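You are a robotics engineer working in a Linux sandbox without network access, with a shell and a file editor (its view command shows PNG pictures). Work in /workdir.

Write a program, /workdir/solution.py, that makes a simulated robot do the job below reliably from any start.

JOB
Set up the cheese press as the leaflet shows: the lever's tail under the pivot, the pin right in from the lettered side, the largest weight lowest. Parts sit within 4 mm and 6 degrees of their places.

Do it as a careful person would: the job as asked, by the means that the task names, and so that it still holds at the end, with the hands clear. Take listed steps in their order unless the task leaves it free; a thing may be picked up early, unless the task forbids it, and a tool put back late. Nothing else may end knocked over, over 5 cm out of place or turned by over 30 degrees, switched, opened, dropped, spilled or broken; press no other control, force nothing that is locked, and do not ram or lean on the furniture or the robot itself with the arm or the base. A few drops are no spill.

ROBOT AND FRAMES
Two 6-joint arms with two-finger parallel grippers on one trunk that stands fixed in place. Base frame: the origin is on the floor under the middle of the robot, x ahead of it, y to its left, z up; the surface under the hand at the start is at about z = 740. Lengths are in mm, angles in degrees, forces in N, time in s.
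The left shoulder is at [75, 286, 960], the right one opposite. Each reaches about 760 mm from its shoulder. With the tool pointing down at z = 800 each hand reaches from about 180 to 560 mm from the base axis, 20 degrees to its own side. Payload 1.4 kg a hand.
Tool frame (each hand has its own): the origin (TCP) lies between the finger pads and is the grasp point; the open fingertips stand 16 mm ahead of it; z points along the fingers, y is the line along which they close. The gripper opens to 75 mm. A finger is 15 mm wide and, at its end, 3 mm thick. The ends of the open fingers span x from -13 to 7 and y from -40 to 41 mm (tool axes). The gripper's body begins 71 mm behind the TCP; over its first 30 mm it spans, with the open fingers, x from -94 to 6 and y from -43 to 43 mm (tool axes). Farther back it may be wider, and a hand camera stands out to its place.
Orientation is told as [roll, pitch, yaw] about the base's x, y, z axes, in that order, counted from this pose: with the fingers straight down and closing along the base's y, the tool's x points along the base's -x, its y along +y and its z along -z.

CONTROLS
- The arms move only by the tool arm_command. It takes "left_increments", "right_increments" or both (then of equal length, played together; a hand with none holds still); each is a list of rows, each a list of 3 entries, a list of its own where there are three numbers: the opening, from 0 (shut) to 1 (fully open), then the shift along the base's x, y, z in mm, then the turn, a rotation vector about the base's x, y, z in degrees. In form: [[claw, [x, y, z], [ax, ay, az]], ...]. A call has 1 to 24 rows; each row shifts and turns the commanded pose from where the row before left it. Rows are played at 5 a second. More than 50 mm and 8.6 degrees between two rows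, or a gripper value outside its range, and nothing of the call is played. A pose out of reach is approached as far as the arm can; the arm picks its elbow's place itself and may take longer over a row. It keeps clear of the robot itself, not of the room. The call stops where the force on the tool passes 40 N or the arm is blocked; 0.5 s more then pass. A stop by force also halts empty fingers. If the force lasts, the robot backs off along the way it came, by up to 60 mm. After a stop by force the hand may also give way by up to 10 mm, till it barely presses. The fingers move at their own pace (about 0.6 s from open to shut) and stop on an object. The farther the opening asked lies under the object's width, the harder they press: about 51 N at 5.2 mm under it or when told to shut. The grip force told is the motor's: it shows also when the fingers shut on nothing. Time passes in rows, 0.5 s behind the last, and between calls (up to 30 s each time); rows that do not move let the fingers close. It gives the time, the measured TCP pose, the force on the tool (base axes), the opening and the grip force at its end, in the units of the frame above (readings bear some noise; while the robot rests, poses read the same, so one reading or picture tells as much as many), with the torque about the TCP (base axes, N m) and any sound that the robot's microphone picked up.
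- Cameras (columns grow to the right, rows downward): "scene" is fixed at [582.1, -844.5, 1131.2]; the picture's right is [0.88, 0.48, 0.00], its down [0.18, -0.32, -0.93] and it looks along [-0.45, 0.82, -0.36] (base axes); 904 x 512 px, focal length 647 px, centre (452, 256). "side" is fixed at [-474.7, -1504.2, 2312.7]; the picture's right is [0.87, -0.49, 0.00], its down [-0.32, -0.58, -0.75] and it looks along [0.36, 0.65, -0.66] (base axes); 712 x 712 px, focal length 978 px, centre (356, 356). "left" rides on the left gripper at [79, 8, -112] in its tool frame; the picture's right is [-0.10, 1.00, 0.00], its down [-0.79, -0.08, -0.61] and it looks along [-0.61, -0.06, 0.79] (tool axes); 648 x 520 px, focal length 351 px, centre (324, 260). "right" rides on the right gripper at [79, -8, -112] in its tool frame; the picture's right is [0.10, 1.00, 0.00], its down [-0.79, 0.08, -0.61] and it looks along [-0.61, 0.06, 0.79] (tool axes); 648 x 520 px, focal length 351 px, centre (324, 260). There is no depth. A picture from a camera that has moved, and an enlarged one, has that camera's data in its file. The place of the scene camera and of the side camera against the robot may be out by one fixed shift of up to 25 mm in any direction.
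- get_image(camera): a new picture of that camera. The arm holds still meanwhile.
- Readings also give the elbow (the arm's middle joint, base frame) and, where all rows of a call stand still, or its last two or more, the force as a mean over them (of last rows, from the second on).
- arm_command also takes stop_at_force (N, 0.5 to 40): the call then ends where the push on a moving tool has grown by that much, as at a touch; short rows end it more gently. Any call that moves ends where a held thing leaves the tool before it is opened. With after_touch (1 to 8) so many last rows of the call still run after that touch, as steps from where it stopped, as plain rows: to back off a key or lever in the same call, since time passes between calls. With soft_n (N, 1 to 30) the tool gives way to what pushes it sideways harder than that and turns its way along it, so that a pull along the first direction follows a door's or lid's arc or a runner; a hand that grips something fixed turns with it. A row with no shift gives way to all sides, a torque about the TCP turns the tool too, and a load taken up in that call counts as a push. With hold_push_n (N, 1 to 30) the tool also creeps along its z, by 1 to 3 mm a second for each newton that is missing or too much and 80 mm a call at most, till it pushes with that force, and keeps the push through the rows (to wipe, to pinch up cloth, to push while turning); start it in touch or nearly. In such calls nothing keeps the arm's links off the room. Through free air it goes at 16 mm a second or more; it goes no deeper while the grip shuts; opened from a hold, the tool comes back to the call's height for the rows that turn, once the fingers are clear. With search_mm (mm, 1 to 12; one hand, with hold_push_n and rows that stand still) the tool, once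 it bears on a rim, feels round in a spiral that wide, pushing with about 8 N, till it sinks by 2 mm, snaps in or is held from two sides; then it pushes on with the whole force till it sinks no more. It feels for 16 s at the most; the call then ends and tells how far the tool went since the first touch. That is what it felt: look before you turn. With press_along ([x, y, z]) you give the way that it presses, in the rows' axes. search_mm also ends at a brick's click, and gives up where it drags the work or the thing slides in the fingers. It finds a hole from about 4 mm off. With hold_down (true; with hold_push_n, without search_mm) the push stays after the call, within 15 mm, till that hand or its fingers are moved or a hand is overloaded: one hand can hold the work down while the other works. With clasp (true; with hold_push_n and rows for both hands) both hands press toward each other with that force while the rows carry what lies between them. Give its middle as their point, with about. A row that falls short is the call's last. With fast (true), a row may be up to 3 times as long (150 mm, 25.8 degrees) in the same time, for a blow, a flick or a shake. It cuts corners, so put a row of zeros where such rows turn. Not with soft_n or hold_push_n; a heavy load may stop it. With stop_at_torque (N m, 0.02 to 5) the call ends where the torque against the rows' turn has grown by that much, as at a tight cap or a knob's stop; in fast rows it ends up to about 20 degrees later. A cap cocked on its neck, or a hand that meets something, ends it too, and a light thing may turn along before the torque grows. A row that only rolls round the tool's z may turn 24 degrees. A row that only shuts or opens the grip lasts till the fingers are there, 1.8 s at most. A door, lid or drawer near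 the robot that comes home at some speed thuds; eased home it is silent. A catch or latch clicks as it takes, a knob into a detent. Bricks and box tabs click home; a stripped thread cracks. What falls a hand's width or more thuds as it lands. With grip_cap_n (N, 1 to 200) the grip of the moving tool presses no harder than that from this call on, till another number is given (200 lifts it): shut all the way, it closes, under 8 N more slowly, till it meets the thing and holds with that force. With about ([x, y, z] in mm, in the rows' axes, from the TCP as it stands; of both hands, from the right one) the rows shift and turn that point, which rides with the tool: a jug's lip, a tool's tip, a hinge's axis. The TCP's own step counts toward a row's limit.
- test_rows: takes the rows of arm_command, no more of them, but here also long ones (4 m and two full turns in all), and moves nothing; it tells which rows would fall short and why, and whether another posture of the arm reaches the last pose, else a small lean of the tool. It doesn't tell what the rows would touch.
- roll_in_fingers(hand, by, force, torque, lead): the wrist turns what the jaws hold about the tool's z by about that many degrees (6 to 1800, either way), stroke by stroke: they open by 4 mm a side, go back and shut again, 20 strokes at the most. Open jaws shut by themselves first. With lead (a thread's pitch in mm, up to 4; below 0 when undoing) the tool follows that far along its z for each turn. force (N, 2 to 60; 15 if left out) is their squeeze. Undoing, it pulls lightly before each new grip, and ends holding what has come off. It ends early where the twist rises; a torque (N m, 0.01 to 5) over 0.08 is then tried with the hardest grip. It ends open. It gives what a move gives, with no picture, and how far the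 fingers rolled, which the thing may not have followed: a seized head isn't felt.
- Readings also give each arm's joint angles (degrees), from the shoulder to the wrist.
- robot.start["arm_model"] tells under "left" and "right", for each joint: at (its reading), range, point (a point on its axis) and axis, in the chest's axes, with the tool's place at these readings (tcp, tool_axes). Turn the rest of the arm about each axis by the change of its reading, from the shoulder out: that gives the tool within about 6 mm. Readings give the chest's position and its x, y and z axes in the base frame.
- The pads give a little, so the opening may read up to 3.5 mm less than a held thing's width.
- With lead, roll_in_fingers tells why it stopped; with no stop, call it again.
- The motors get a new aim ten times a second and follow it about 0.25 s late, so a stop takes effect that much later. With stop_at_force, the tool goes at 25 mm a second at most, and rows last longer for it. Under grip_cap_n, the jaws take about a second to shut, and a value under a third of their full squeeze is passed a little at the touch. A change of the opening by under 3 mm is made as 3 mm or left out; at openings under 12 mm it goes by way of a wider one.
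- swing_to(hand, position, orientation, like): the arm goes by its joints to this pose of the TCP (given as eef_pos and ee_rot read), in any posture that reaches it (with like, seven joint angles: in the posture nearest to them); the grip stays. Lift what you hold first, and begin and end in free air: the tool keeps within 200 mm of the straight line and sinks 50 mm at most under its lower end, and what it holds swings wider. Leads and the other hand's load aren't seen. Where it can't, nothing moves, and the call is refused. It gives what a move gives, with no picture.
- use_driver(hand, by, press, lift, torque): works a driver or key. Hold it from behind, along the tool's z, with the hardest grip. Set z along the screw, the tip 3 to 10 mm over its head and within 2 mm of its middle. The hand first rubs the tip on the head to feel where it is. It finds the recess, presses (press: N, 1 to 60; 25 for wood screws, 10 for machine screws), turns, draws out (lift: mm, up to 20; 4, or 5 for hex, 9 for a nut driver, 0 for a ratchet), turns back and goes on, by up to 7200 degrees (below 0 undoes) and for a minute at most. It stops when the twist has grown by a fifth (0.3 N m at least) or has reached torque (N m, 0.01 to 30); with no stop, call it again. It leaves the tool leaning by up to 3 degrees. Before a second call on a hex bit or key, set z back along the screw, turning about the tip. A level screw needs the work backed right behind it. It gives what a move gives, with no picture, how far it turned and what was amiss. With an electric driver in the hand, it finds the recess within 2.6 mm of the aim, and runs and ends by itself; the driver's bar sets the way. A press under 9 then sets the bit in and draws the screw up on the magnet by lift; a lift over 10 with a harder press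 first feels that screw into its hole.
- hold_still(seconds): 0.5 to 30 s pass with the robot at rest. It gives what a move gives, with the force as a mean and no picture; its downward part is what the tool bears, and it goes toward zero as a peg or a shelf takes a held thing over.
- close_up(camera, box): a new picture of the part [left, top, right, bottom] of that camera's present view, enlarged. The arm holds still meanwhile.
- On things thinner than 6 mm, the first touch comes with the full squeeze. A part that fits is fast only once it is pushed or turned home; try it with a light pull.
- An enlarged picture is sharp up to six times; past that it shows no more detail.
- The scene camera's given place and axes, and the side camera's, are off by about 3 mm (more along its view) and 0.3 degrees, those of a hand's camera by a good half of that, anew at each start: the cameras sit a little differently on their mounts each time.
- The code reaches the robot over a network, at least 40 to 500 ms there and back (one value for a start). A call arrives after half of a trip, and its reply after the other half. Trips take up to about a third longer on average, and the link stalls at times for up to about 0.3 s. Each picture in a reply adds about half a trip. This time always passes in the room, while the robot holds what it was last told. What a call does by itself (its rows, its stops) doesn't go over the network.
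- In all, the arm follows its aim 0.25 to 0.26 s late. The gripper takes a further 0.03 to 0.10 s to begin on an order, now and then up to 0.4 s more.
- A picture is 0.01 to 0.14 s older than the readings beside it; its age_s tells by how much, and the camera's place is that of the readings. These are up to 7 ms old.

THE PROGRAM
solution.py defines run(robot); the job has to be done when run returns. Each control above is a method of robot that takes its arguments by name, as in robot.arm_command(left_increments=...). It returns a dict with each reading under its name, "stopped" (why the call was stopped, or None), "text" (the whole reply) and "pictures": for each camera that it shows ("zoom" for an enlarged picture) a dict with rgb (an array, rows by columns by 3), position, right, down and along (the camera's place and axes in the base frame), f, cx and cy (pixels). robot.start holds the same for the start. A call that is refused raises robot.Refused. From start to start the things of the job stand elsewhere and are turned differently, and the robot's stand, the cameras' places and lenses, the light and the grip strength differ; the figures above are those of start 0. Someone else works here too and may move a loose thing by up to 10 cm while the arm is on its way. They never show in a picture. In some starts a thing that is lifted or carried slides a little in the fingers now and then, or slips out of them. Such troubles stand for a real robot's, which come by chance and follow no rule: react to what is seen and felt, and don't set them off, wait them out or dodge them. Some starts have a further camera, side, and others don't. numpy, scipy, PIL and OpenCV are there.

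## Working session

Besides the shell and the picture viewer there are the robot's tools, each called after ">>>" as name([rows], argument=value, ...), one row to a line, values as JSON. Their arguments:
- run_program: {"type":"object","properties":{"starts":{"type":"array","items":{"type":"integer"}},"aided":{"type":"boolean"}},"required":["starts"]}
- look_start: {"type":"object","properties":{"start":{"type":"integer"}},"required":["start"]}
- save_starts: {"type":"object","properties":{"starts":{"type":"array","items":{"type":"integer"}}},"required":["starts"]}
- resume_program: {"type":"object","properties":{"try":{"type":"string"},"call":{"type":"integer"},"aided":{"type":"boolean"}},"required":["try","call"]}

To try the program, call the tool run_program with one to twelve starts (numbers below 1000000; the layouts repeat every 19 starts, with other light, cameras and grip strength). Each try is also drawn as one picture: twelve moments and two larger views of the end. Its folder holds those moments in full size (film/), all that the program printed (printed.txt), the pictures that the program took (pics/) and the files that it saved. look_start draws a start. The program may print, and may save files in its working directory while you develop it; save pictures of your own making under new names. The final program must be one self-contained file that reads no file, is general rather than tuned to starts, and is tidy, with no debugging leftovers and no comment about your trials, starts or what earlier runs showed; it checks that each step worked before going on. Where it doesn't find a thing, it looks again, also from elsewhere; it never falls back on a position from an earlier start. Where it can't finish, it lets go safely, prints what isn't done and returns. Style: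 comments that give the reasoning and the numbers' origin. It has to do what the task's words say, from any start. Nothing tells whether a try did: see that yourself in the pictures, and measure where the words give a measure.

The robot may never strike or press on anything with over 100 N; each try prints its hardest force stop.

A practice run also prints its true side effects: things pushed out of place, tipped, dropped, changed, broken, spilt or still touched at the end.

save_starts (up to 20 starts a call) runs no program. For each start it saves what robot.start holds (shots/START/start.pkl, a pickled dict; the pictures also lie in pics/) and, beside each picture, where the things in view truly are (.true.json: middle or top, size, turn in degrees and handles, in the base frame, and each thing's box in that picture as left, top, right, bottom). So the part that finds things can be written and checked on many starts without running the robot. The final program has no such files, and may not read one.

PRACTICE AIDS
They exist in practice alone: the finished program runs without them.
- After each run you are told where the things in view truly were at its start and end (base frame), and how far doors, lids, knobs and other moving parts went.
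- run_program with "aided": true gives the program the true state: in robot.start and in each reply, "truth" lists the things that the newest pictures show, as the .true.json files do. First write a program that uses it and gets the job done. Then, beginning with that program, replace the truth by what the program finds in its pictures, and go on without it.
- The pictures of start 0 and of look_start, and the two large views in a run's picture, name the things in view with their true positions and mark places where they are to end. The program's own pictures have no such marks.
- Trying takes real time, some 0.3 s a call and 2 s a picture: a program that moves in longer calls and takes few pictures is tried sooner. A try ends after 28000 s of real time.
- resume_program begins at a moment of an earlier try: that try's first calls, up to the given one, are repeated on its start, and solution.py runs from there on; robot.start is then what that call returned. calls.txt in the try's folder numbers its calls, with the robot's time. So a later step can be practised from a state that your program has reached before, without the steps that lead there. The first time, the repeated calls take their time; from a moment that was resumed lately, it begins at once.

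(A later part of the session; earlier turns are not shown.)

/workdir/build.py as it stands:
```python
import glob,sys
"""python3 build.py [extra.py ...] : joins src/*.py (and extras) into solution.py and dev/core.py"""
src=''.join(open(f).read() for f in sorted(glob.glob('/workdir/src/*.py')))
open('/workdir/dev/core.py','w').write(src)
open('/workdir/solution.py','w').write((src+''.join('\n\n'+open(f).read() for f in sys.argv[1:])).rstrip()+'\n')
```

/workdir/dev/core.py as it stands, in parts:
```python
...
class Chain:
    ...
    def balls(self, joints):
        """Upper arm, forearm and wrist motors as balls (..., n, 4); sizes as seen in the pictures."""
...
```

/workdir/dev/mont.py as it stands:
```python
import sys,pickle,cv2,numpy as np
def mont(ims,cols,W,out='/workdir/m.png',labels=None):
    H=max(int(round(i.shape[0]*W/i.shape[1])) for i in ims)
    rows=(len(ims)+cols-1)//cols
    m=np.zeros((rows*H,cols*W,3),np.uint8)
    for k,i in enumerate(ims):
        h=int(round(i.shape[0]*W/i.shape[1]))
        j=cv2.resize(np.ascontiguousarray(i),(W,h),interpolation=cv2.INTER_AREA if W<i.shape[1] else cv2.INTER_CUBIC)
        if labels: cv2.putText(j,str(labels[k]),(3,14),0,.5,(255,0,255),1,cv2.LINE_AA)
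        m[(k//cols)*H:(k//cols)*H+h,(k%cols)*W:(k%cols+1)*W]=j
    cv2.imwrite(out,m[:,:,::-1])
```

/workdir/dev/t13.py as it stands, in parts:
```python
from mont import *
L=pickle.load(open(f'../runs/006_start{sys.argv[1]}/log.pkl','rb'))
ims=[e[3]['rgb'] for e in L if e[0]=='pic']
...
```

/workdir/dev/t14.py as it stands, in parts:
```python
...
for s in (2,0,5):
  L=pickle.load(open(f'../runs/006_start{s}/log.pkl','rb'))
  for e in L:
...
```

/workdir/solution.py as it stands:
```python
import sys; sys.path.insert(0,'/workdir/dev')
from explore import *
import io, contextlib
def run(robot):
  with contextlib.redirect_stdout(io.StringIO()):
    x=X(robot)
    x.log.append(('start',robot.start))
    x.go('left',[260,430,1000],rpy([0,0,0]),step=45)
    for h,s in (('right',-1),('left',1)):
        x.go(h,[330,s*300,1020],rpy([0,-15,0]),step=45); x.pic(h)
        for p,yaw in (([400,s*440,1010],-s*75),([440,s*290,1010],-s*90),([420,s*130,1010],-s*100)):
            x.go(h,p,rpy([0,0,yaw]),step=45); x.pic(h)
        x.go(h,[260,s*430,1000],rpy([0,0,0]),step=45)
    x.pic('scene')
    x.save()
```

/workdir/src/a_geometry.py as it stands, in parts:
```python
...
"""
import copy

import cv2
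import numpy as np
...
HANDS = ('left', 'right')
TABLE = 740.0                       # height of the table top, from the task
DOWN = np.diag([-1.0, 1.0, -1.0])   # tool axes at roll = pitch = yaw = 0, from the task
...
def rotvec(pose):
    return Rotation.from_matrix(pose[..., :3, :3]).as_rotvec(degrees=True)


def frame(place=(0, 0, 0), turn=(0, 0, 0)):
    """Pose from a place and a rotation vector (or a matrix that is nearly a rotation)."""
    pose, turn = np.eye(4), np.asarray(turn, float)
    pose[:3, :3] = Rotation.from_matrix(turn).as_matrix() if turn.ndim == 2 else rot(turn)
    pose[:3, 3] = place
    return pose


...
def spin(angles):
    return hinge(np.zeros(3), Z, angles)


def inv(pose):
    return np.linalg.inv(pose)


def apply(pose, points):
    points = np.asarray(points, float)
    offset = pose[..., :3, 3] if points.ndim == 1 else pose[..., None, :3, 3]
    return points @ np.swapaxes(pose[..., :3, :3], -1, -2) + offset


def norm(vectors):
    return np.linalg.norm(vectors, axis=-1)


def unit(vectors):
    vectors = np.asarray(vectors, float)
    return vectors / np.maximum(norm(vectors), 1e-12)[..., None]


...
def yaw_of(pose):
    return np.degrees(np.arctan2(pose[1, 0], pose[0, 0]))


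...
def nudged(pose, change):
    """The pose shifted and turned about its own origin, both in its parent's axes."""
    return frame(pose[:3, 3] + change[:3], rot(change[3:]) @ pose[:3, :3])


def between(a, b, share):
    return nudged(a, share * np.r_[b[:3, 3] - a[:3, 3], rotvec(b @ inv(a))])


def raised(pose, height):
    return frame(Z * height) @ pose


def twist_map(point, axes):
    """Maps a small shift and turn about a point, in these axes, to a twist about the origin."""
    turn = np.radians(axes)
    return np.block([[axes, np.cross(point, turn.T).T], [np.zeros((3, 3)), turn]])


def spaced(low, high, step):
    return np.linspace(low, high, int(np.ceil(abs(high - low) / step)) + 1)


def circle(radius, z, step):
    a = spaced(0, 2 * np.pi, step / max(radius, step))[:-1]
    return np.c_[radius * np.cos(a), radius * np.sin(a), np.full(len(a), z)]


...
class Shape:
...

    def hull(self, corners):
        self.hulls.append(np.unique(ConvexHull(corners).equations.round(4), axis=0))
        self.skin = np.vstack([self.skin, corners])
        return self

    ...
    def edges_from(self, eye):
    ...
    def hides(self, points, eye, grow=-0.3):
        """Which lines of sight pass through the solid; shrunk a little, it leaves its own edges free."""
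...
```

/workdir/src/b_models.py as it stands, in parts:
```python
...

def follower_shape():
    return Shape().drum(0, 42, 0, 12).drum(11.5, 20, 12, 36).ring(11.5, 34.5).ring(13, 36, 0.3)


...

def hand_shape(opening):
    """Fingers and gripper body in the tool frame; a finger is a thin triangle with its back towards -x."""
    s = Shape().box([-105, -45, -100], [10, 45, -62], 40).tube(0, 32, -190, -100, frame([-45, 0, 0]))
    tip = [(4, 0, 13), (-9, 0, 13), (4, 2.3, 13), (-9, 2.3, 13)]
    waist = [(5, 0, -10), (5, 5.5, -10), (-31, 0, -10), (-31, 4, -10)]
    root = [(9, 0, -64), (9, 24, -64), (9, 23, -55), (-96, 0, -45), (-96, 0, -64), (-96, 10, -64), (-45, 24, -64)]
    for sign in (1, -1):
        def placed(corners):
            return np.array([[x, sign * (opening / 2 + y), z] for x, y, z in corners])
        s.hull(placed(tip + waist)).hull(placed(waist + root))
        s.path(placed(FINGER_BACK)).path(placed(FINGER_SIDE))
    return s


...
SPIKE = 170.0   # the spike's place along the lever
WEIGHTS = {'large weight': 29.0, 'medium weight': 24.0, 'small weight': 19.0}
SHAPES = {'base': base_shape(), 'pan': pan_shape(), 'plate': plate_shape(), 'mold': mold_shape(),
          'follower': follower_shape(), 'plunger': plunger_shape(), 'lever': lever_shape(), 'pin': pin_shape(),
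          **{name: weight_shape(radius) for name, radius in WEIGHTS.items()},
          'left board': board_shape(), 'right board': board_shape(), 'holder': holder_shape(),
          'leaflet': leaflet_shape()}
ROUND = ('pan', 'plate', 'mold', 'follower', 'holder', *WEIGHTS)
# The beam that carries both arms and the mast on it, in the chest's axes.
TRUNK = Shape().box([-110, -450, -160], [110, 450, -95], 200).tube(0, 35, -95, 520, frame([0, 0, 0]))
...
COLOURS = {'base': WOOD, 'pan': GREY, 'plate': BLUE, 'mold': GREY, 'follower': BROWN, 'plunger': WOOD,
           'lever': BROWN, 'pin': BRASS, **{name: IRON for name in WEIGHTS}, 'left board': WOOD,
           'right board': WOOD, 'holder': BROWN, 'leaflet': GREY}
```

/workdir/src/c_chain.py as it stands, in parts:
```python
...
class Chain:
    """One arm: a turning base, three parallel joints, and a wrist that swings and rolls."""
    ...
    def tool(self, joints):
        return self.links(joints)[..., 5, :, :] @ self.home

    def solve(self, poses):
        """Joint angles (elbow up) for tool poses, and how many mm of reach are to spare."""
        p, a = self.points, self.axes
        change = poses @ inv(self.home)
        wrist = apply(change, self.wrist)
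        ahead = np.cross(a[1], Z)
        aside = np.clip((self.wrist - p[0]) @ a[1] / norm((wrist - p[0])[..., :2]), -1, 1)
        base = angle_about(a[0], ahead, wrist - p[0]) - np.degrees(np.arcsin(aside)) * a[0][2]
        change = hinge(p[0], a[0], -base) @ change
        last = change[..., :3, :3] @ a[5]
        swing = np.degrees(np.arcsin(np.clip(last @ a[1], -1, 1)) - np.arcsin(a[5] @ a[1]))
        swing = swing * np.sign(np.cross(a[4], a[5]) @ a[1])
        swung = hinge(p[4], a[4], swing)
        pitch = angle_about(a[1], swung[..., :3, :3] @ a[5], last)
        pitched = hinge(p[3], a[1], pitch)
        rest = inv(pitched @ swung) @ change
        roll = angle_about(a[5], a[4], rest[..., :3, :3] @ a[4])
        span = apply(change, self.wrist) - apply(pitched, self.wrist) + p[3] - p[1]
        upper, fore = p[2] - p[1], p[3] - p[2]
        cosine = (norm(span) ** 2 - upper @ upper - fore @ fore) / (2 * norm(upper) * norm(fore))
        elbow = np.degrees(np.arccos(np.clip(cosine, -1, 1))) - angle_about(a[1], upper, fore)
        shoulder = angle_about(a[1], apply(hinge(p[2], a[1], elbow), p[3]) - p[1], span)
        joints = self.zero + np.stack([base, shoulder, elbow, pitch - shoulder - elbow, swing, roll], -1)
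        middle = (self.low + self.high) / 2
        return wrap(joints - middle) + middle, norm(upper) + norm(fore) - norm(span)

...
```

```bash
cd /workdir; cat > src/d_view.py <<'EOF'
# ---------------------------------------------------------------------------------------- pictures

def thinned(rows, count):
    """At most so many rows, evenly chosen."""
    return rows[np.linspace(0, len(rows) - 1, min(count, len(rows))).astype(int)]


def hidden(points, eye, solids):
    """Which points the solids (shape, pose, margin) hide from the eye."""
    result = np.zeros(len(points), bool)
    for shape, pose, margin in solids:
        middle, rays = apply(pose, shape.middle) - eye, unit(points - eye)
        near = ~result & (norm(np.cross(rays, middle)) < shape.radius + margin)
        if near.any():
            into = inv(pose)
            result[near] = shape.hides(apply(into, points[near]), apply(into, eye), margin)
    return result


class View:
    """A picture, with the posture that the arms had when it was taken.  Points are in camera axes."""
    FAINT = 1.5     # a slope of so many Lab units a pixel counts as half an edge; grain stays under 1

    def __init__(self, camera, picture, posture):
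        self.camera, self.posture = camera + ' camera', posture
        self.focal, self.centre = picture['f'], np.array([picture['cx'], picture['cy']]) - 0.5
        self.lab = cv2.cvtColor(picture['rgb'].astype(np.float32) / 255, cv2.COLOR_RGB2Lab)
        self.size = np.array(self.lab.shape[1::-1])
        self.cache = {}

    def project(self, points):
        return points[..., :2] * (self.focal / np.maximum(points[..., 2:], 1)) + self.centre

    def shows(self, points):
        pixels = self.project(points)
        return (points[..., 2] > 30) & ((pixels > 3) & (pixels < self.size - 4)).all(-1)

    @staticmethod
    def read(image, pixels, border=cv2.BORDER_CONSTANT):
        """The image's values at rows of pixels."""
        pixels = pixels.astype(np.float32)
        return np.concatenate([cv2.remap(image, pixels[i:i + 30000], None, cv2.INTER_LINEAR, borderMode=border)
                               for i in range(0, len(pixels), 30000)])

    def smooth(self, blur):
        """The picture blurred, with hue counting for more than shade."""
        return cv2.GaussianBlur(self.lab * np.float32([1, 1.5, 1.5]), (0, 0), blur)

    def field(self, blur):
        """Edge direction as cosine and sine of its double angle, of length 1 at a clear edge."""
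        level = round(2 * np.log2(max(blur, 1)))
        if level not in self.cache:
            blur = 2 ** (level / 2)
            image = self.smooth(0.6 * blur)
            u, v = cv2.Sobel(image, -1, 1, 0) / 8, cv2.Sobel(image, -1, 0, 1) / 8
            power = (u * u + v * v).sum(2, keepdims=True) + self.FAINT ** 2 * min(1, 2.5 / blur) ** 2
            field = np.dstack([(u * u - v * v).sum(2), (2 * u * v).sum(2)]) / power
            self.cache[level] = cv2.GaussianBlur(field, (0, 0), 0.5 * blur)
        return self.cache[level]

    def colour(self, name):
        """1 where the picture has the thing's colour."""
        if COLOURS[name] not in self.cache:
            low, high = np.transpose(COLOURS[name])
            lab = cv2.GaussianBlur(self.lab, (0, 0), 1)
            self.cache[COLOURS[name]] = ((lab >= low) & (lab <= high)).all(2).astype(np.float32)
        return self.cache[COLOURS[name]]

    def edge_near(self, pixels, normals, reach):
        """Offset along each normal of the nearest clear edge, and its clearness from 0 to 1."""
        blur = max(0.7, round(reach / 4, 1))
        if ('smooth', blur) not in self.cache:
            self.cache['smooth', blur] = self.smooth(blur)
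        steps = np.linspace(-reach, reach, 21)
        along, across = normals[:, None, ::-1] * [blur, -blur], normals[:, None] * blur
        line = pixels[:, None] + steps[:, None] * normals[:, None]
        rise = sum(sign * self.read(self.cache['smooth', blur], line + sign * across + k * along, cv2.BORDER_REPLICATE)
                   for sign in (1, -1) for k in (-2, 0, 2))
        rise = norm(rise) / 3
        before, at, after = rise[:, :-2], rise[:, 1:-1], rise[:, 2:]
        clear = ((at >= before) & (at > after)) * at ** 2 / (at ** 2 + (4 * self.FAINT) ** 2)
        best = np.arange(len(at)), (clear * np.exp(-2 * (steps[1:-1] / reach) ** 2)).argmax(1)
        vertex = 0.5 * (before - after)[best] / np.minimum((before - 2 * at + after)[best], -1e-6)
        return steps[1:-1][best[1]] + reach / 10 * vertex.clip(-1, 1), clear[best]


class Outline:
    """The edges and the skin of a shape that a picture shows, at a pose in camera axes."""

    def __init__(self, view, shape, pose, solids=(), count=400):
        edges = shape.edges_from(inv(pose)[:3, 3])
        points, tangents = apply(pose, edges[:, :3]), edges[:, 3:6] @ pose[:3, :3].T
        strides = view.project(points + shape.FINE * tangents) - view.project(points)
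        length = np.cumsum(norm(strides) * view.shows(points))
        self.spacing = max(3.0, length[-1] / count)
        keep = np.flatnonzero(np.diff(length // self.spacing, prepend=0))
        solids = [(shape, pose, -0.3), *solids]
        keep = keep[~hidden(points[keep], np.zeros(3), solids)]
        self.points, self.weights = points[keep], edges[keep, 6]
        self.normals = unit(strides[keep, ::-1] * [-1, 1])
        self.doubled = np.c_[self.normals[:, 0] ** 2 - self.normals[:, 1] ** 2, 2 * self.normals.prod(1)]
        self.length = self.spacing * self.weights.sum()     # in pixels
        skin = apply(pose, thinned(shape.skin, count // 2))
        skin = skin[view.shows(skin)]
        self.skin = skin[~hidden(skin, np.zeros(3), solids)]
        self.view, self.origin = view, pose[:3, 3]

    def slopes(self, points):
        """How the pixels of points move with a shift and a turn of the shape: (n, 2, 6)."""
        x, y, z = points.T
        pinhole = np.moveaxis([[1 / z, 0 * z, -x / z ** 2], [0 * z, 1 / z, -y / z ** 2]], 2, 0) * self.view.focal
        return np.dstack([pinhole, np.radians(np.cross((points - self.origin)[:, None], pinhole))])

    def normal_slopes(self):
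        return np.einsum('ni,nij->nj', self.normals, self.slopes(self.points))

    def edge_score(self, pixels, blur):
        """From -1 to 1: how well the edges, put at each row of pixels, lie along those of the picture."""
        weighted = (self.doubled * self.weights[:, None]).ravel() / self.weights.sum()
        return self.view.read(self.view.field(blur), pixels).reshape(len(pixels), -1) @ weighted


class Fit:
    """A thing's pose in camera axes, fitted to a picture from a guess with a covariance."""
    LEAST = 40      # pixels of edge that a fit needs

    def __init__(self, view, name, guess, cov, solids):
        self.view, self.name, self.solids = view, name, solids
        self.pose, self.quality, self.length = guess, 0.0, 0.0
        self.shape = solids_shape(name, view)
        if self.search(cov) and self.refine(guess, np.linalg.inv(cov)):
            self.judge()

    def trace(self, count):
        self.outline = Outline(self.view, self.shape, self.pose, self.solids, count)
        self.length = self.outline.length
        return self.length > self.LEAST

    def search(self, cov):
        """Try poses at random, then ever closer round the best ones in an ever sharper picture."""
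        if not self.trace(300):
            return False
        view, outline, random = self.view, self.outline, np.random.default_rng(0)
        root = np.linalg.cholesky(cov)
        _, spreads, axes = np.linalg.svd(outline.normal_slopes() @ root, full_matrices=False)
        spreads, root = spreads / np.sqrt(len(outline.points)), root @ axes.T
        skin = thinned(outline.skin, 30)
        points = np.vstack([outline.points, skin])
        pixels, slopes = view.project(points), (outline.slopes(points) @ root).reshape(-1, len(spreads))
        blur, n = np.clip(spreads[0] / 2.5, 1.4, 8), len(outline.points)
        tries = 1.4 * random.normal(size=(int(np.clip(150 * np.prod(1 + spreads / blur), 400, 5000)), len(spreads)))
        for blur in np.maximum(blur / 1.6 ** np.arange(2 + int(np.log(blur / 1.4) / np.log(1.6))), 1.4):
            moved = pixels + (tries @ slopes.T).reshape(len(tries), -1, 2)
            score = outline.edge_score(moved[:, :n], blur) - 0.004 * (tries ** 2).sum(1)
            if len(skin):
                score += 0.2 * view.read(view.colour(self.name), moved[:, n:]).mean(1)
            best = tries[np.argsort(-score)[:25]]
            jitter = random.normal(size=(24, *best.shape)) * np.minimum(0.6, 0.5 * blur / (spreads + 1e-9))
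            tries = np.vstack([best, *(best + jitter)])
        self.pose = nudged(self.pose, root @ best[0])
        return True

    def refine(self, guess, stiffness):
        """Pull the outline onto the nearest edges; keep the equations for the filter."""
        for reach in (4, 3, 2.5, 2.5):
            if not self.trace(500):
                return False
            outline = self.outline
            # Edges are found to half a pixel, and the models are true to 0.25 mm.
            noise = np.hypot(0.5, 0.25 * self.view.focal / np.median(outline.points[:, 2]))
            reach *= max(1, noise / 0.8)
            offsets, clear = self.view.edge_near(self.view.project(outline.points), outline.normals, reach)
            weights = outline.weights * clear / (1 + (2.5 * offsets / reach) ** 2) ** 2
            # Neighbours along an edge err alike, so all points together count as 40 at the most.
            weights = np.sqrt(weights / (1 + weights.sum() / 40))[:, None] / noise
            rows = np.linalg.qr(weights * np.c_[outline.normal_slopes(), offsets], mode='r')
            self.slopes, self.offsets, self.at = rows[:6, :6], rows[:6, 6], self.pose
            pull = self.slopes.T @ self.offsets - stiffness @ difference(guess, self.pose)
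            self.pose = nudged(self.pose, np.linalg.solve(self.slopes.T @ self.slopes + stiffness, pull))
        self.met = clear * np.exp(-(offsets / (2 * noise)) ** 2)
        return True

    def judge(self):
        view, outline = self.view, self.outline
        self.edges = np.average(self.met, weights=outline.weights)
        self.aligned = outline.edge_score(view.project(outline.points)[None], 1.4)[0]
        self.colour = view.read(view.colour(self.name), view.project(outline.skin)[None]).mean() if len(outline.skin) > 4 else 0.5
        self.quality = (self.edges + self.aligned) / 2 * min(1, 0.6 + self.colour)


def solids_shape(name, view):
    return hand_shape(view.posture[name][1]) if name in HANDS else SHAPES[name]


EOF
cat > src/e_belief.py <<'EOF'
# ------------------------------------------------------------------------------------------ belief

def tool_pose(reading, hand):
    turn = Rotation.from_euler('xyz', reading[hand + '_ee_rot'], degrees=True).as_matrix()
    return frame(reading[hand + '_eef_pos'], turn @ DOWN)


def camera_pose(picture):
    return frame(picture['position'], np.transpose([picture['right'], picture['down'], picture['along']]))


def spread(shift, turn):
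    """Covariance of a pose from the standard deviations (one or three) of its shift and its turn."""
    return np.diag(np.r_[np.ones(3) * shift, np.ones(3) * turn] ** 2)


class Belief:
    """A Kalman filter over a tree of poses: things, tools and cameras, each given against its parent.

    A tool hangs on its arm's root by the joint readings, which are off by an offset and by a sag that
    grows with the load's lever.  What these two do not explain is the tool's own small pose.
    """
    WOBBLE = spread(1.0, 0.25)  # what was left when such a model was fitted to pictures of the kit
    GATE = 45.0                 # chi-square of up to six values; past it a measurement is no mere noise

    def __init__(self, start):
        self.chest = frame(start['chest position'], np.transpose(start['chest axes']))
        self.chains = {hand: Chain(start['arm_model'][hand], self.chest) for hand in HANDS}
        self.posture = self.posture_of(start)
        self.mean, self.parent, self.slot, self.cov = {}, {}, {}, np.zeros((0, 0))
        # Spreads follow the task's figures for the cameras and the readings.
        self.set('scene camera', camera_pose(start['pictures']['scene']), spread(15, 0.3))
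        for hand, side in zip(HANDS, (1, -1)):
            self.set(hand + ' root', frame(), spread(6, 0.3))
            self.set(hand + ' offsets', np.zeros(6), spread(1.2, 3))
            self.set(hand + ' sag', np.zeros(6), spread(0.5, 0.5))
            self.set(hand, frame(), self.WOBBLE)
            mount = inv(tool_pose(start, hand)) @ camera_pose(start['pictures'][hand])
            self.set(hand + ' camera', mount, spread(1.8, 0.25), hand)
            # The tool's place is read about right in the middle of the work, whatever the offsets are.
            middle = frame([400, 300 * side, 880], DOWN)
            twists = self.jacobian(hand, self.chains[hand].solve(middle)[0])
            moves = twists[:3] + np.cross(twists[3:].T, middle[:3, 3]).T
            root = self.slot[hand + ' root'][:3]
            moves[:, root] = 0
            self.transform(root, np.eye(len(self.cov))[root] - moves)

    def posture_of(self, reading):
        """Joint angles and opening of each arm; the pose is read more finely than the joints are."""
        return {hand: (self.chains[hand].solve(tool_pose(reading, hand))[0], reading[hand + '_opening'])
                for hand in HANDS}

    def assume(self, posture):
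        """Take up a new posture.  A tool's own small pose is forgotten over some 15 degrees of joint travel."""
        for hand in HANDS:
            kept = np.exp(-np.abs(posture[hand][0] - self.posture[hand][0]).max() / 15)
            self.mean[hand] = between(frame(), self.mean[hand], kept)
            self.transform(self.slot[hand], kept * np.eye(len(self.cov))[self.slot[hand]])
            self.loosen(hand, (1 - kept ** 2) * self.WOBBLE)
        self.posture = posture

    def set(self, node, mean, cov, parent=None):
        """Enter a node anew, unrelated to the others."""
        if node not in self.slot:
            self.slot[node] = len(self.cov) + np.arange(6)
            self.cov = block_diag(self.cov, cov)
        self.cov[self.slot[node]] = self.cov[:, self.slot[node]] = 0
        self.mean[node], self.parent[node] = mean, parent
        self.loosen(node, cov)

    def loosen(self, node, cov):
        self.cov[np.ix_(self.slot[node], self.slot[node])] += cov

    def transform(self, slots, rows):
        """Make these errors linear functions of all errors."""
        self.cov[slots] = rows @ self.cov
        self.cov[:, slots] = self.cov @ rows.T

    def copy(self):
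        twin = copy.copy(self)
        twin.mean, twin.parent, twin.slot, twin.cov = dict(self.mean), dict(self.parent), dict(self.slot), self.cov.copy()
        return twin

    def things(self):
        return [name for name in self.mean if name in SHAPES]

    def levers(self, hand, joints):
        """The lever of a load at the tool about each joint, in units of 400 mm."""
        points, axes = self.chains[hand].lines(joints)
        return (np.cross(self.chains[hand].tool(joints)[..., None, :3, 3] - points, -Z) * axes).sum(-1) / 400

    def bent(self, hand, joints):
        """The true joint angles for these readings."""
        return joints + self.mean[hand + ' offsets'] + self.mean[hand + ' sag'] * self.levers(hand, joints)

    def flange(self, hand, joints=None):
        joints = self.posture[hand][0] if joints is None else joints
        return self.mean[hand + ' root'] @ self.chains[hand].tool(self.bent(hand, joints))

    def joints_for(self, hand, poses):
        """The joint readings at which the tool truly has these poses, and the reach to spare."""
        true, spare = self.chains[hand].solve(inv(self.mean[hand + ' root']) @ poses @ inv(self.mean[hand]))
        joints = true - self.mean[hand + ' offsets']
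        return joints + true - self.bent(hand, joints), spare

    def parent_pose(self, node):
        return self.flange(node) if node in HANDS else self.pose(self.parent[node])

    def pose(self, node):
        return frame() if node is None else self.parent_pose(node) @ self.mean[node]

    def jacobian(self, node, joints=None):
        """Maps the errors of all nodes to this node's twist about the origin."""
        if node is None:
            return np.zeros((6, len(self.cov)))
        if node in HANDS:
            joints = self.posture[node][0] if joints is None else joints
            parent, root = self.flange(node, joints), self.mean[node + ' root']
            points, axes = self.chains[node].lines(self.bent(node, joints))
            points, axes = apply(root, points), np.radians(axes @ root[:3, :3].T)
            twists = self.jacobian(node + ' root')
            twists[:, self.slot[node + ' offsets']] = np.c_[np.cross(points, axes), axes].T
            twists[:, self.slot[node + ' sag']] = twists[:, self.slot[node + ' offsets']] * self.levers(node, joints)
        else:
            parent, twists = self.parent_pose(node), self.jacobian(self.parent[node])
        twists[:, self.slot[node]] = twist_map(apply(parent, self.mean[node][:3, 3]), parent[:3, :3])
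        return twists

    def relative(self, node, other):
        """A node's pose in another's axes, and the map from all errors to its shift and turn there."""
        pose, base = self.pose(node), self.pose(other)
        twists = self.jacobian(node) - self.jacobian(other)
        return inv(base) @ pose, np.linalg.solve(twist_map(pose[:3, 3], base[:3, :3]), twists)

    def attach(self, node, parent):
        """From now on the node moves with this parent."""
        self.mean[node], rows = self.relative(node, parent)
        self.parent[node] = parent
        self.transform(self.slot[node], rows)

    def update(self, node, other, at, slopes, offsets, noise):
        """Take in: slopes @ (the node's pose in the other's axes, less `at`) = offsets.  False if unlikely."""
        before = self.mean
        for rounds in range(3):
            pose, rows = self.relative(node, other)
            rows = slopes @ rows
            miss = offsets - slopes @ difference(at, pose) + (rows @ step if rounds else 0)
            weight = np.linalg.inv(rows @ self.cov @ rows.T + noise)
            gain = self.cov @ rows.T @ weight
            step = gain @ miss
            self.mean = {key: (nudged if mean.ndim == 2 else np.add)(mean, step[self.slot[key]])
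                         for key, mean in before.items()}
        self.surprise = miss @ weight @ miss
        if self.surprise > self.GATE:
            self.mean = before
            return False
        self.cov = self.cov - gain @ rows @ self.cov
        self.cov = (self.cov + self.cov.T) / 2
        return True

    def observe(self, fit):
        """Take in a fit.  Its edges share errors of light and model, which more edges do not lessen."""
        distance = norm(fit.at[:3, 3])
        sight = unit(fit.at[:3, 3])
        floor = spread(0.1 + 0.2 * distance / fit.view.focal, np.degrees(0.25 / fit.shape.radius))
        floor[:3, :3] += np.outer(sight, sight) * (0.2 * distance / fit.shape.radius) ** 2
        noise = np.eye(6) + fit.slopes @ floor @ fit.slopes.T
        return self.update(fit.name, fit.view.camera, fit.at, fit.slopes, fit.offsets, noise)

    def constrain(self, node, other, pose, shift, turn):
        """Take in that the node has this pose in the other's axes, within these standard deviations."""
        return self.update(node, other, pose, np.eye(6), np.zeros(6), spread(shift, turn))


EOF
python3 - <<'EOF'
import re
p='/workdir/src/a_geometry.py'; s=open(p).read()
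s=s.replace('''def between(a, b, share):
    return nudged(a, share * np.r_[b[:3, 3] - a[:3, 3], rotvec(b @ inv(a))])
''','''def difference(a, b):
    """The change that nudges pose a into pose b."""
    return np.r_[b[:3, 3] - a[:3, 3], rotvec(b @ inv(a))]


def between(a, b, share):
    return nudged(a, share * difference(a, b))
''')
s=s.replace('''    def hull(self, corners):
''','''    @cached_property
    def middle(self):
        return (self.skin.min(0) + self.skin.max(0)) / 2

    @cached_property
    def radius(self):
        return norm(self.skin - self.middle).max()

    def hull(self, corners):
''')
s=s.replace("import copy\n","import copy\nfrom functools import cached_property, lru_cache\n")
open(p,'w').write(s)
p='/workdir/src/c_chain.py'; s=open(p).read()
s=s.replace('''    def solve(self, poses):
''','''    def lines(self, joints):
        """A point on each joint's axis, and its direction."""
        links = self.links(joints)
        points, axes = (np.einsum('...jab,jb->...ja', links[..., :3, :3], v) for v in (self.points, self.axes))
        return points + links[..., :3, 3], axes

    def solve(self, poses):
''')
open(p,'w').write(s)
p='/workdir/src/b_models.py'; s=open(p).read()
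s=s.replace("def hand_shape(opening):","@lru_cache(maxsize=8)\ndef hand_shape(opening):")
open(p,'w').write(s)
EOF
python3 build.py; cd dev; python3 -c "
from core import *
import pickle
st=pickle.load(open('../shots/2/start.pkl','rb')); b=Belief(st)
for h in HANDS:
    T,r=b.relative(h,None); print(T.round(2), np.sqrt(np.diag(r@b.cov@r.T)).round(1))
print(b.chains['left'].points,b.chains['left'].axes)
"
```

```text
[[-1.000e+00  1.000e-02  0.000e+00  3.166e+02]
 [ 1.000e-02  1.000e+00 -1.000e-02  1.083e+02]
 [-0.000e+00 -1.000e-02 -1.000e+00  9.842e+02]
 [ 0.000e+00  0.000e+00  0.000e+00  1.000e+00]] [9.5 9.7 6.3 3.2 3.4 3.3]
[[-1.000e+00  1.000e-02 -0.000e+00  2.350e+02]
 [ 1.000e-02  1.000e+00 -0.000e+00 -4.934e+02]
 [ 0.000e+00 -0.000e+00 -1.000e+00  9.837e+02]
 [ 0.000e+00  0.000e+00  0.000e+00  1.000e+00]] [10.5 11.6  6.7  3.2  3.3  3.3]
[[  60.1  300.   919.1]
 [  77.   289.2  960. ]
 [ 147.   244.7 1210.6]
 [ 359.5  109.6 1224.6]
 [ 393.3   88.1 1150.9]
 [ 360.1  109.  1115.3]] [[ 0.          0.         -1.        ]
 [ 0.53650014  0.84390023  0.        ]
 [ 0.53650014  0.84390023  0.        ]
 [ 0.53650014  0.84390023  0.        ]
 [ 0.84384443 -0.53652825  0.00800042]
 [-0.00419982  0.00819965  0.99995756]]
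```

```bash
cd /workdir; cat > src/f_world.py <<'EOF'
# ------------------------------------------------------------------------------- finding and tracking

class World(Belief):
    """Finds the things in pictures and follows them."""
    GOOD = 0.5      # true fits mostly have a quality over 0.6, chance fits under 0.4

    def solids(self, view, skip):
        """All that may stand in the way, in camera axes."""
        camera = inv(self.pose(view.camera))
        solids = [(SHAPES[name], camera @ self.pose(name), 0.5) for name in self.things() if name != skip]
        for hand in HANDS:
            joints, opening = self.posture[hand]
            solids.append((Balls(self.chains[hand].balls(joints)), camera, 5))
            if hand != skip:
                solids.append((hand_shape(opening), camera @ self.pose(hand), 2 if hand in view.camera else 8))
        return solids + [(TRUNK, camera @ self.chest, 5)]

    def fit(self, view, name):
        pose, rows = self.relative(name, view.camera)
        cov = rows @ self.cov @ rows.T + spread(0.5, 0.4)
        return Fit(view, name, pose, cov, self.solids(view, name))

    def study(self, view):
        """Correct the belief from a picture; gives the fits of all things that should show in it.

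        The plainest things go first: they correct the camera and so narrow the search for the rest.
        """
        self.assume(view.posture)
        camera = inv(self.pose(view.camera))
        lengths = {name: Outline(view, SHAPES[name], camera @ self.pose(name), self.solids(view, name), 60).length
                   for name in self.things()}
        names = [name for name in sorted(lengths, key=lengths.get, reverse=True) if lengths[name] > Fit.LEAST]
        fits = {}
        for name in names + names:
            if name not in fits or not fits[name].taken and any(fit.taken for fit in fits.values()):
                fits[name] = fit = self.fit(view, name)
                fit.taken = fit.quality > self.GOOD and self.observe(fit)
        return fits

    def floor(self, points, skip=None):
        """Height of what lies under these points: table, parts board or the press's board."""
        heights = np.full(points.shape[:-1], TABLE)
        for name, (x0, x1, y, z) in FLOORS.items():
            if name in self.mean and name != skip:
                local = apply(inv(self.pose(name)), points)
                heights[(local[..., 0] > x0) & (local[..., 0] < x1) & (abs(local[..., 1]) < y)] = TABLE + z
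        return heights

    def candidates(self, view, name, rests, low, high):
        """Sweep the thing over a part of the table; gives the few poses that the picture supports best."""
        shape, camera, solids = SHAPES[name], inv(self.pose(view.camera)), self.solids(view, name)
        step = np.clip(shape.radius / 11, 2.5, 10)
        places = np.stack(np.meshgrid(*(spaced(a, b, step) for a, b in zip(low, high)), TABLE), -1).reshape(-1, 3)
        if name not in (*FLOORS, 'leaflet'):
            places[:, 2] = self.floor(places)
        middles = apply(camera, places + Z * shape.middle[2])
        free = view.shows(middles)
        free[free] = ~hidden(middles[free], np.zeros(3), solids)
        places, found = places[free], []
        if not len(places):
            return []
        origins, cells = apply(camera, places), places[:, :2] // max(120, 1.5 * shape.radius) @ [1, 100]
        for rest in rests:
            turned = frame(turn=camera[:3, :3]) @ rest
            skin = origins[:, None] + apply(turned, thinned(shape.skin, 16))
            colour = view.read(view.colour(name), view.project(skin)).mean(1)
            for cell in np.unique(cells[colour > 0.5]):
                chosen = np.flatnonzero((cells == cell) & (colour > 0.5))
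                middle = origins[chosen[norm(origins[chosen] - origins[chosen].mean(0)).argmin()]]
                outline = Outline(view, shape, frame(middle) @ turned, count=120)
                if outline.length > Fit.LEAST:
                    pixels = view.project(origins[chosen, None] + outline.points - middle)
                    scores = outline.edge_score(pixels, 0.7 * step * view.focal / norm(middle)) + 0.3 * colour[chosen]
                    found += [(scores[i], frame(places[chosen[i]]) @ rest) for i in np.argsort(-scores)[:3]]
        poses = []
        for _, pose in sorted(found, key=lambda entry: -entry[0])[:60]:
            corners = thinned(shape.skin, 8)
            if all(norm(apply(pose, corners) - apply(other, corners)).mean() > 3 * step for other in poses):
                poses.append(pose)
        return [(camera @ pose, step) for pose in poses[:4]]

    def find(self, name, views, rests=None, low=(120, -640), high=(820, 640)):
        """Search the pictures for a thing; gives the best fit, or None."""
        best, shape, now = None, SHAPES[name], self.posture
        for view in views:
            twin = self.copy()
            twin.assume(view.posture)
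            for pose, step in twin.candidates(view, name, rests or upright_rests(name), low, high):
                cov = spread(step, 2 + np.degrees(0.5 * step / shape.radius))
                fit = Fit(view, name, pose, cov, twin.solids(view, name))
                fit.merit = (fit.quality - self.GOOD) * np.sqrt(fit.length)
                if fit.merit > (best.merit if best else 0):
                    best = fit
            if best and best.quality > 0.7 and best.merit > 4:
                break
        return best

    def enter(self, fit):
        """Add a thing where it was found."""
        name = fit.name
        self.assume(fit.view.posture)
        pose = self.pose(fit.view.camera) @ fit.pose
        if name in (*FLOORS, 'leaflet'):
            self.set(name, frame([*pose[:2, 3], TABLE]) @ spin(yaw_of(pose)), spread([80, 80, 0.5], [0.1, 0.1, 20]))
        else:
            self.set(name, pose, spread(50, 20))
        return self.observe(fit)


def upright_rests(name):
    """The thing on its foot, turned in steps that move its rim by about a search step."""
    period = 0 if name in ROUND else 180 if name in ('plunger', 'left board', 'right board') else 360
    step = np.clip(600 / SHAPES[name].radius, 3, 10)
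    return [raised(spin(yaw), 9 * (name == 'pin')) for yaw in spaced(0, period, step)[:-1 if period else None]]


EOF
python3 - <<'EOF'
p='/workdir/src/a_geometry.py'; s=open(p).read()
s=s.rstrip()+'''


class Balls:
    """A solid made of balls (x, y, z, radius), for the parts of the robot."""

    def __init__(self, balls):
        self.centres, self.radii = balls[:, :3], balls[:, 3]
        self.middle = self.centres.mean(0)
        self.radius = (norm(self.centres - self.middle) + self.radii).max()

    def hides(self, points, eye, grow):
        rays, offsets = (points - eye)[:, None], self.centres - eye
        share = ((rays * offsets).sum(-1) / (rays * rays).sum(-1)).clip(0, 1)
        return (norm(share[..., None] * rays - offsets) < self.radii + grow).any(1)

    def distance(self, points):
        return (norm(points[:, None] - self.centres) - self.radii).min(1)


'''
open(p,'w').write(s)
p='/workdir/src/b_models.py'; s=open(p).read()
s=s.replace("# The beam that carries","FLOORS = {'left board': (-110, 110, 150, 10), 'right board': (-110, 110, 150, 10), 'base': (-110, 210, 75, 22)}\n# The beam that carries")
open(p,'w').write(s)
EOF
python3 build.py; cd dev; cat > dv.py <<'EOF'
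from core import *
import pickle,time,sys
from mont import mont
NAMES={'cheese press base':'base','whey pan':'pan','draining plate':'plate','cheese mold':'mold','curd follower':'follower','forked plunger':'plunger','press lever':'lever','plunger pin':'pin','large iron weight':'large weight','medium iron weight':'medium weight','small iron weight':'small weight','cheese press leaflet':'leaflet'}
def truths(truth):
    P={}
    for t in truth:
        n=NAMES.get(t['name'])
        if t['name'].endswith('parts board'): n='right board' if t['size'][2]>20 else 'left board'
        if n=='pin': P[n]=frame(t['centre'],[0,0,t['yaw']+90])@frame([-12,0,0])
        elif n=='leaflet': P[n]=frame(t['centre'],[0,0,t['yaw']+90])@frame([-96.5,0,-t['size'][2]/2])
        elif n: P[n]=frame(t['centre'],[0,0,t['yaw']])@frame([{'base':-50,'lever':-49}.get(n,0),0,-t['size'][2]/2])
    return P
def overlay(w,view,rgb,scale=1,names=None,fits=None):
    w=w.copy(); w.assume(view.posture)
    im=cv2.resize(rgb,None,fx=scale,fy=scale,interpolation=cv2.INTER_CUBIC); cam=inv(w.pose(view.camera))
    for n in names or w.things():
        pose=fits[n].pose if fits and n in fits else cam@w.pose(n)
        o=Outline(view,solids_shape(n,view),pose,w.solids(view,n))
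        for u in (view.project(o.points)+.5)*scale-.5: cv2.circle(im,(int(u[0]*16),int(u[1]*16)),10,(255,0,0),-1,cv2.LINE_AA,4)
    return im
def load(path):
    L=pickle.load(open(path,'rb')); st=L[0][1]; w=World(st); V=[]; P=truths(st['truth'])
    for e in L:
        if e[0]=='pic':
            v=View(e[1],e[3],w.posture_of(e[4])); v.rgb=e[3]['rgb']; V.append(v)
    for e in L:
        if e[0]=='pic': P.update(truths(e[5]['truth']))
    S={}
    for c in ('right','left','scene'):
        S[c]=View(c,st['pictures'][c],w.posture_of(st)); S[c].rgb=st['pictures'][c]['rgb']
    return w,V,S,P
EOF
cat > t15.py <<'EOF'
from dv import *
w,V,S,P=load(f'../runs/006_start{sys.argv[1]}/log.pkl')
R,L=V[:4],V[4:8]
def go(n,views,**k):
    t=time.time(); f=w.find(n,views,**k)
    if not f: print(n,'NOT FOUND %.1fs'%(time.time()-t)); return
    ok=w.enter(f); d=difference(P[n],w.pose(n)) if n in P else np.zeros(6)
    print(f'{n:14s} view {V.index(f.view)} q {f.quality:.2f} e {f.edges:.2f} a {f.aligned:.2f} c {f.colour:.2f} len {f.length:.0f} ok {ok} chi {w.surprise:.0f} err',d.round(0),'%.1fs'%(time.time()-t))
def study(views):
    for v in views:
        t=time.time(); F=w.study(v); print(V.index(v),' '.join(f"{n[:7]}:{f.quality:.2f}{'' if f.taken else '!'}" for n,f in F.items()),'%.1fs'%(time.time()-t))
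go('right board',R,high=(820,0)); go('left board',L,low=(120,0)); study(V[:8]); go('base',R[::-1]+L); study(V[:8])
for n in ('mold','follower','large weight','medium weight','small weight','pin','plunger','holder'): go(n,R)
for n in ('pan','plate','lever'): go(n,L)
study(V)
go('leaflet',V[::-1])
for n in w.things():
    if n in P: print(n,difference(P[n],w.pose(n)).round(1),end='; ')
mont([overlay(w,v,v.rgb) for v in V],3,560)
EOF
python3 t15.py 2
```

```text
right board    view 1 q 0.78 e 0.69 a 0.87 c 0.88 len 233 ok True chi 1 err [ 37. 290.  -0.  -0.  -0.  91.] 1.5s
left board     view 4 q 0.73 e 0.70 a 0.85 c 0.34 len 840 ok True chi 1 err [ -2.  -1.   0.  -0.   0. 179.] 0.6s
0 right b:0.61 left bo:0.18! 0.1s
1 right b:0.79 0.0s
2 right b:0.63 0.1s
3 right b:0.65 0.1s
4 left bo:0.72 right b:0.50 0.1s
5 left bo:0.72 right b:0.61 0.1s
6 left bo:0.86 right b:0.52 0.1s
7 left bo:0.92 right b:0.49! 0.2s
base           view 4 q 0.63 e 0.55 a 0.71 c 0.96 len 852 ok True chi 4 err [  2. -25.   0.  -0.   0.  -1.] 9.5s
0 base:0.20! right b:0.59 left bo:0.25! 0.2s
1 base:0.59 right b:0.00! 0.1s
2 base:0.45! right b:0.21! 0.1s
3 base:0.44! right b:0.23! left bo:0.58 0.2s
4 left bo:0.72 base:0.62 right b:0.39! 0.2s
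5 left bo:0.72 right b:0.52 base:0.57 0.1s
6 left bo:0.87 base:0.64 right b:0.18! 0.2s
7 base:0.62 left bo:0.92 right b:0.20! 0.2s
mold           view 0 q 0.71 e 0.59 a 0.83 c 0.91 len 625 ok True chi 0 err [ -2.   7. -22.  -4.   0. -35.] 0.3s
follower       view 0 q 0.72 e 0.65 a 0.79 c 0.97 len 341 ok True chi 0 err [  -3.    4.  -17.   -1.   -2. -108.] 0.2s
large weight   view 0 q 0.82 e 0.77 a 0.88 c 0.62 len 206 ok True chi 0 err [ -3.   5. -16.  -3.   1.  90.] 0.4s
medium weight  view 1 q 0.79 e 0.72 a 0.85 c 0.57 len 216 ok True chi 0 err [ -7.   8. -14.  -2.   3.  90.] 0.9s
small weight   view 1 q 0.69 e 0.65 a 0.74 c 0.73 len 187 ok True chi 0 err [  -6.    7.  -16.   -1.   -4. -148.] 1.8s
pin            view 1 q 0.60 e 0.85 a 0.77 c 0.14 len 216 ok True chi 0 err [ -7.  11. -14.  -3.  -1.  -2.] 3.2s
plunger        view 1 q 0.63 e 0.65 a 0.61 c 0.94 len 466 ok True chi 0 err [ -4.   7. -21.   0.   5. 179.] 3.5s
holder         view 2 q 0.84 e 0.78 a 0.90 c 0.97 len 294 ok True chi 0 err [0. 0. 0. 0. 0. 0.] 1.3s
pan            view 5 q 0.74 e 0.63 a 0.85 c 0.87 len 542 ok True chi 0 err [ -2. -23.   2.  -0.   0.  92.] 0.5s
plate          view 6 q 0.73 e 0.65 a 0.81 c 0.78 len 858 ok True chi 0 err [ -2. -25.   2.   0.  -0.  92.] 0.4s
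lever          view 5 q 0.71 e 0.65 a 0.76 c 0.87 len 656 ok True chi 0 err [ -0. -25.   1.  -0.   0.  -1.] 0.7s
0 base:0.29! mold:0.71 followe:0.73 plunger:0.64 pin:0.52 right b:0.56 large w:0.85 holder:0.79 medium :0.81 left bo:0.30! 0.5s
1 mold:0.74 plunger:0.65 base:0.62 large w:0.78 medium :0.79 pin:0.61 small w:0.70 holder:0.79 followe:0.67 0.4s
2 mold:0.69 base:0.37! followe:0.75 holder:0.84 right b:0.19! plunger:0.72 0.4s
3 base:0.44! right b:0.17! mold:0.81 left bo:0.57 followe:0.79 pan:0.76 0.4s
4 left bo:0.79 base:0.62 pan:0.66 lever:0.64 plate:0.72 right b:0.39! 0.4s
5 lever:0.67 left bo:0.80 pan:0.72 right b:0.35! plate:0.73 base:0.58 0.4s
6 plate:0.73 pan:0.74 left bo:0.90 lever:0.79 base:0.63 right b:0.18! 0.4s
7 plate:0.77 pan:0.72 base:0.63 left bo:0.92 right b:0.20! 0.3s
8 base:0.67 mold:0.43! plunger:0.10! pan:0.64 followe:0.45! lever:0.64 pin:0.71 large w:0.59 left bo:0.68 right b:0.17! plate:0.53 medium :0.67! holder:0.39! small w:0.62! 0.8s
leaflet        view 8 q 0.81 e 0.79 a 0.82 c 0.99 len 327 ok True chi 30 err [-550.  -48.   -1.   -0.   -0.    2.] 3.6s
right board [ 3.260e+01  3.008e+02 -5.000e-01  2.000e-01 -2.000e-01  9.210e+01]; left board [-4.000e+00 -1.900e+01  4.000e-01 -1.000e-01 -3.000e-01 -1.798e+02]; base [ -2.9 -19.3   0.6  -0.1   0.2  -0.4]; mold [  0.3  11.4 -17.4  -3.4   1.  -15.5]; follower [   2.6   12.   -17.3   -0.5   -2.  -106. ]; large weight [  3.7  11.3 -15.9  -2.4  -0.6 100.1]; medium weight [  2.7  10.9 -14.   -2.3   1.2  89.6]; small weight [   3.4   10.7  -12.9   -0.3   -3.4 -148.9]; pin [  1.5  12.1 -16.9  -1.   -1.3  -0.8]; plunger [  3.   10.5 -14.5  -0.9   3.4 179.8]; pan [ -3.7 -19.3   0.5   0.2   0.2  77. ]; plate [ -4.2 -18.9   0.4  -0.   -0.3  90.1]; lever [ -5.2 -19.9   2.4  -0.1   0.4   0.1]; leaflet [-5.502e+02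 -4.830e+01 -5.000e-01 -0.000e+00 -3.000e-01  2.100e+00]; 
```

```bash
cd /workdir; python3 - <<'EOF'
p='/workdir/src/d_view.py'; s=open(p).read()
s=s.replace('''        solids = [(shape, pose, -0.3), *solids]
        keep = keep[~hidden(points[keep], np.zeros(3), solids)]
''','''        eye, itself = np.zeros(3), (shape, pose, -0.3)
        keep = keep[~hidden(points[keep], eye, [itself, *solids])]
''')
s=s.replace('''        skin = skin[view.shows(skin)]
        self.skin = skin[~hidden(skin, np.zeros(3), solids)]
''','''        skin = skin[~hidden(skin, eye, [itself])]
        self.skin = skin[view.shows(skin) & ~hidden(skin, eye, solids)]
        self.share = len(self.skin) / max(len(skin), 1)     # so much of the shape is in plain view
''')
open(p,'w').write(s)
p='/workdir/src/f_world.py'; s=open(p).read()
s=s.replace('''                    scores = outline.edge_score(pixels, 0.7 * step * view.focal / norm(middle)) + 0.3 * colour[chosen]
''','''                    scores = outline.edge_score(pixels, 0.7 * step * view.focal / norm(middle))
                    scores = scores * np.sqrt(outline.share) + 0.3 * colour[chosen]
''')
s=s.replace('''                fit.merit = (fit.quality - self.GOOD) * np.sqrt(fit.length)
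''','''                fit.merit = (fit.quality - self.GOOD) * max(0, fit.outline.share - 0.3)
''').replace("if best and best.quality > 0.7 and best.merit > 4:","if best and best.merit > 0.12:")
s=s.replace('''        return self.observe(fit)


def upright''','''        return self.observe(fit)

    def settle(self, name, height, tilt):
        """Take in that the thing stands on its foot, if the pictures allow it."""
        pose = self.pose(name)
        foot = frame([*pose[:2, 3], self.floor(pose[None, :3, 3])[0] + 9 * (name == 'pin')])
        return self.constrain(name, None, foot @ spin(yaw_of(pose)), [100, 100, height], [tilt, tilt, 90])


def upright''')
open(p,'w').write(s)
EOF
python3 build.py; cd dev; cat > t15.py <<'EOF'
from dv import *
verbose=len(sys.argv)==2
def one(s):
  w,V,S,P=load(f'../runs/006_start{s}/log.pkl')
  R,L=V[:4],V[4:8]; out=[]
  def go(n,views,**k):
    t=time.time(); f=w.find(n,views,**k)
    if not f: print(n,'NOT FOUND %.1fs'%(time.time()-t)); return
    ok=w.enter(f); d=difference(P[n],w.pose(n)) if n in P else np.zeros(6)
    if verbose: print(f'{n:14s} view {V.index(f.view)} q {f.quality:.2f} e {f.edges:.2f} a {f.aligned:.2f} c {f.colour:.2f} len {f.length:.0f} sh {f.outline.share:.2f} ok {ok} chi {w.surprise:.0f} err',d.round(0),'%.1fs'%(time.time()-t))
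    return ok
  def study(views,pr=False):
    for v in views:
        t=time.time(); F=w.study(v)
        if pr: print(V.index(v),' '.join(f"{n[:7]}:{f.quality:.2f}{'' if f.taken else '!'}" for n,f in F.items()),'%.1fs'%(time.time()-t))
  t0=time.time()
  for n,v in (('mold',R),('follower',R),('pan',L),('plate',L)):
    if go(n,v): w.settle(n,8,3)
  study(V[:8])
  go('base',R[::-1]+L); go('right board',R,high=(820,0)); go('left board',L,low=(120,0)); study(V[:8])
  for n in ('large weight','medium weight','small weight','pin','plunger','holder'): go(n,R)
  go('lever',L)
  study(V,verbose)
  go('leaflet',V[::-1],low=(400,-300),high=(900,300))
  D={n:difference(P[n],w.pose(n)) for n in w.things() if n in P}; m=np.median(list(D.values()),0)*[1,1,0,0,0,0]
  for n,d in D.items():
    d=d-m; d[5]=0 if n in ROUND else (d[5]+90)%180-90 if n in('plunger','left board','right board') else d[5]
    if verbose or np.abs(d[:3]).max()>3 or np.abs(d[3:]).max()>3: out.append(f'{n} {d.round(1)}')
  print(s,'shift',m[:2].round(1),'%.0fs'%(time.time()-t0),'; '.join(out))
  if verbose: mont([overlay(w,v,v.rgb) for v in V],3,560)
np.set_printoptions(suppress=True)
for s in sys.argv[1:]: one(s)
EOF
python3 t15.py 2
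```

```text
mold           view 0 q 0.71 e 0.59 a 0.83 c 0.91 len 628 sh 1.00 ok True chi 0 err [  9.  -8.  -2.  -3.   1. -35.] 0.3s
follower       view 0 q 0.72 e 0.66 a 0.79 c 0.99 len 350 sh 1.00 ok True chi 0 err [  10.   -3.   -2.    2.   -1. -108.] 0.2s
pan            view 5 q 0.77 e 0.66 a 0.87 c 0.88 len 499 sh 1.00 ok True chi 0 err [ 6.  8.  2. -1. -2. 92.] 0.6s
plate          view 4 q 0.67 e 0.55 a 0.80 c 0.79 len 542 sh 1.00 ok True chi 0 err [ 9.  3.  2. -1. -3. 92.] 0.2s
base           view 0 q 0.72 e 0.67 a 0.78 c 0.77 len 1185 sh 0.88 ok True chi 1 err [-2. -0.  0.  0.  0.  0.] 5.7s
right board    view 1 q 0.77 e 0.74 a 0.80 c 0.73 len 784 sh 0.77 ok True chi 2 err [   5.   -5.   -0.   -0.    0. -179.] 0.9s
left board     view 6 q 0.84 e 0.79 a 0.88 c 0.45 len 687 sh 0.78 ok False chi 97 err [ -25.   22.    0.   -0.   -0. -178.] 1.5s
large weight   view 0 q 0.83 e 0.77 a 0.88 c 0.62 len 206 sh 1.00 ok True chi 0 err [ 4. -1. -1. -1. -1. 90.] 0.4s
medium weight  view 1 q 0.78 e 0.73 a 0.84 c 0.62 len 210 sh 0.96 ok True chi 0 err [ 2. -0.  1.  0.  0. 90.] 0.9s
small weight   view 1 q 0.68 e 0.64 a 0.73 c 0.90 len 165 sh 0.82 ok True chi 0 err [   4.    1.   -2.    0.   -0. -148.] 1.9s
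pin NOT FOUND 3.2s
plunger        view 1 q 0.67 e 0.70 a 0.65 c 0.95 len 440 sh 0.97 ok True chi 0 err [   4.    2.   -2.   -0.   -0. -179.] 3.8s
holder         view 0 q 0.81 e 0.80 a 0.82 c 0.94 len 123 sh 0.75 ok True chi 0 err [0. 0. 0. 0. 0. 0.] 0.3s
lever          view 5 q 0.68 e 0.61 a 0.75 c 0.88 len 788 sh 0.99 ok True chi 0 err [-6.  2.  6. -0.  1.  0.] 0.7s
0 base:0.72 mold:0.69 right b:0.83 followe:0.73 plunger:0.65 large w:0.84 holder:0.82 medium :0.64 left bo:0.79 0.4s
1 right b:0.85 mold:0.74 plunger:0.67 base:0.76 large w:0.77 medium :0.78 holder:0.79 small w:0.69 followe:0.61 0.4s
2 mold:0.70 followe:0.76 base:0.77 right b:0.92 holder:0.86 plunger:0.72 0.3s
3 base:0.82 mold:0.81 right b:0.85 left bo:0.73 followe:0.94 pan:0.00! 0.3s
4 base:0.62 left bo:0.79 pan:0.67 lever:0.64 plate:0.69 right b:0.78 0.3s
5 lever:0.68 left bo:0.80 pan:0.72 base:0.55 plate:0.73 0.3s
6 plate:0.74 pan:0.74 left bo:0.91 lever:0.78 base:0.65 0.3s
7 plate:0.78 pan:0.72 base:0.62 left bo:0.92 0.3s
8 base:0.68 right b:0.62 mold:0.74 plunger:0.74 followe:0.68 lever:0.67 left bo:0.70 pan:0.63 large w:0.72 plate:0.57 medium :0.78 holder:0.81 small w:0.72 0.6s
leaflet        view 8 q 0.64 e 0.59 a 0.69 c 0.90 len 654 sh 1.00 ok False chi 155 err [10. 27. -0.  0.  0.  2.] 5.1s
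2 shift [1.7 0.6] 32s mold [-1.4 -2.1  0.9 -2.   1.2  0. ]; follower [0.1 0.  0.4 0.3 0.1 0. ]; pan [-3.1  0.2  0.5  0.1  0.1  0. ]; plate [-3.4  0.5  0.5 -0.3 -0.7  0. ]; base [-1.9 -0.1  0.4 -0.   0.  -0.2]; right board [ 0.  -0.8 -0.  -0.1  0.2  0.3]; left board [-3.4  0.1 -0.1  0.1 -0.2  0.2]; large weight [ 0.6 -0.6  0.2 -0.3 -0.2  0. ]; medium weight [ 0.7 -0.1  0.1  0.1 -0.   0. ]; small weight [ 1.2  0.3 -0.  -0.1  0.   0. ]; plunger [ 0.7  0.1  0.4 -0.1 -0.3  0.4]; lever [-5.3 -0.8  2.2 -0.3  0.   0.2]; leaflet [ 7.9 25.9 -0.5  0.   0.   1.7]
```

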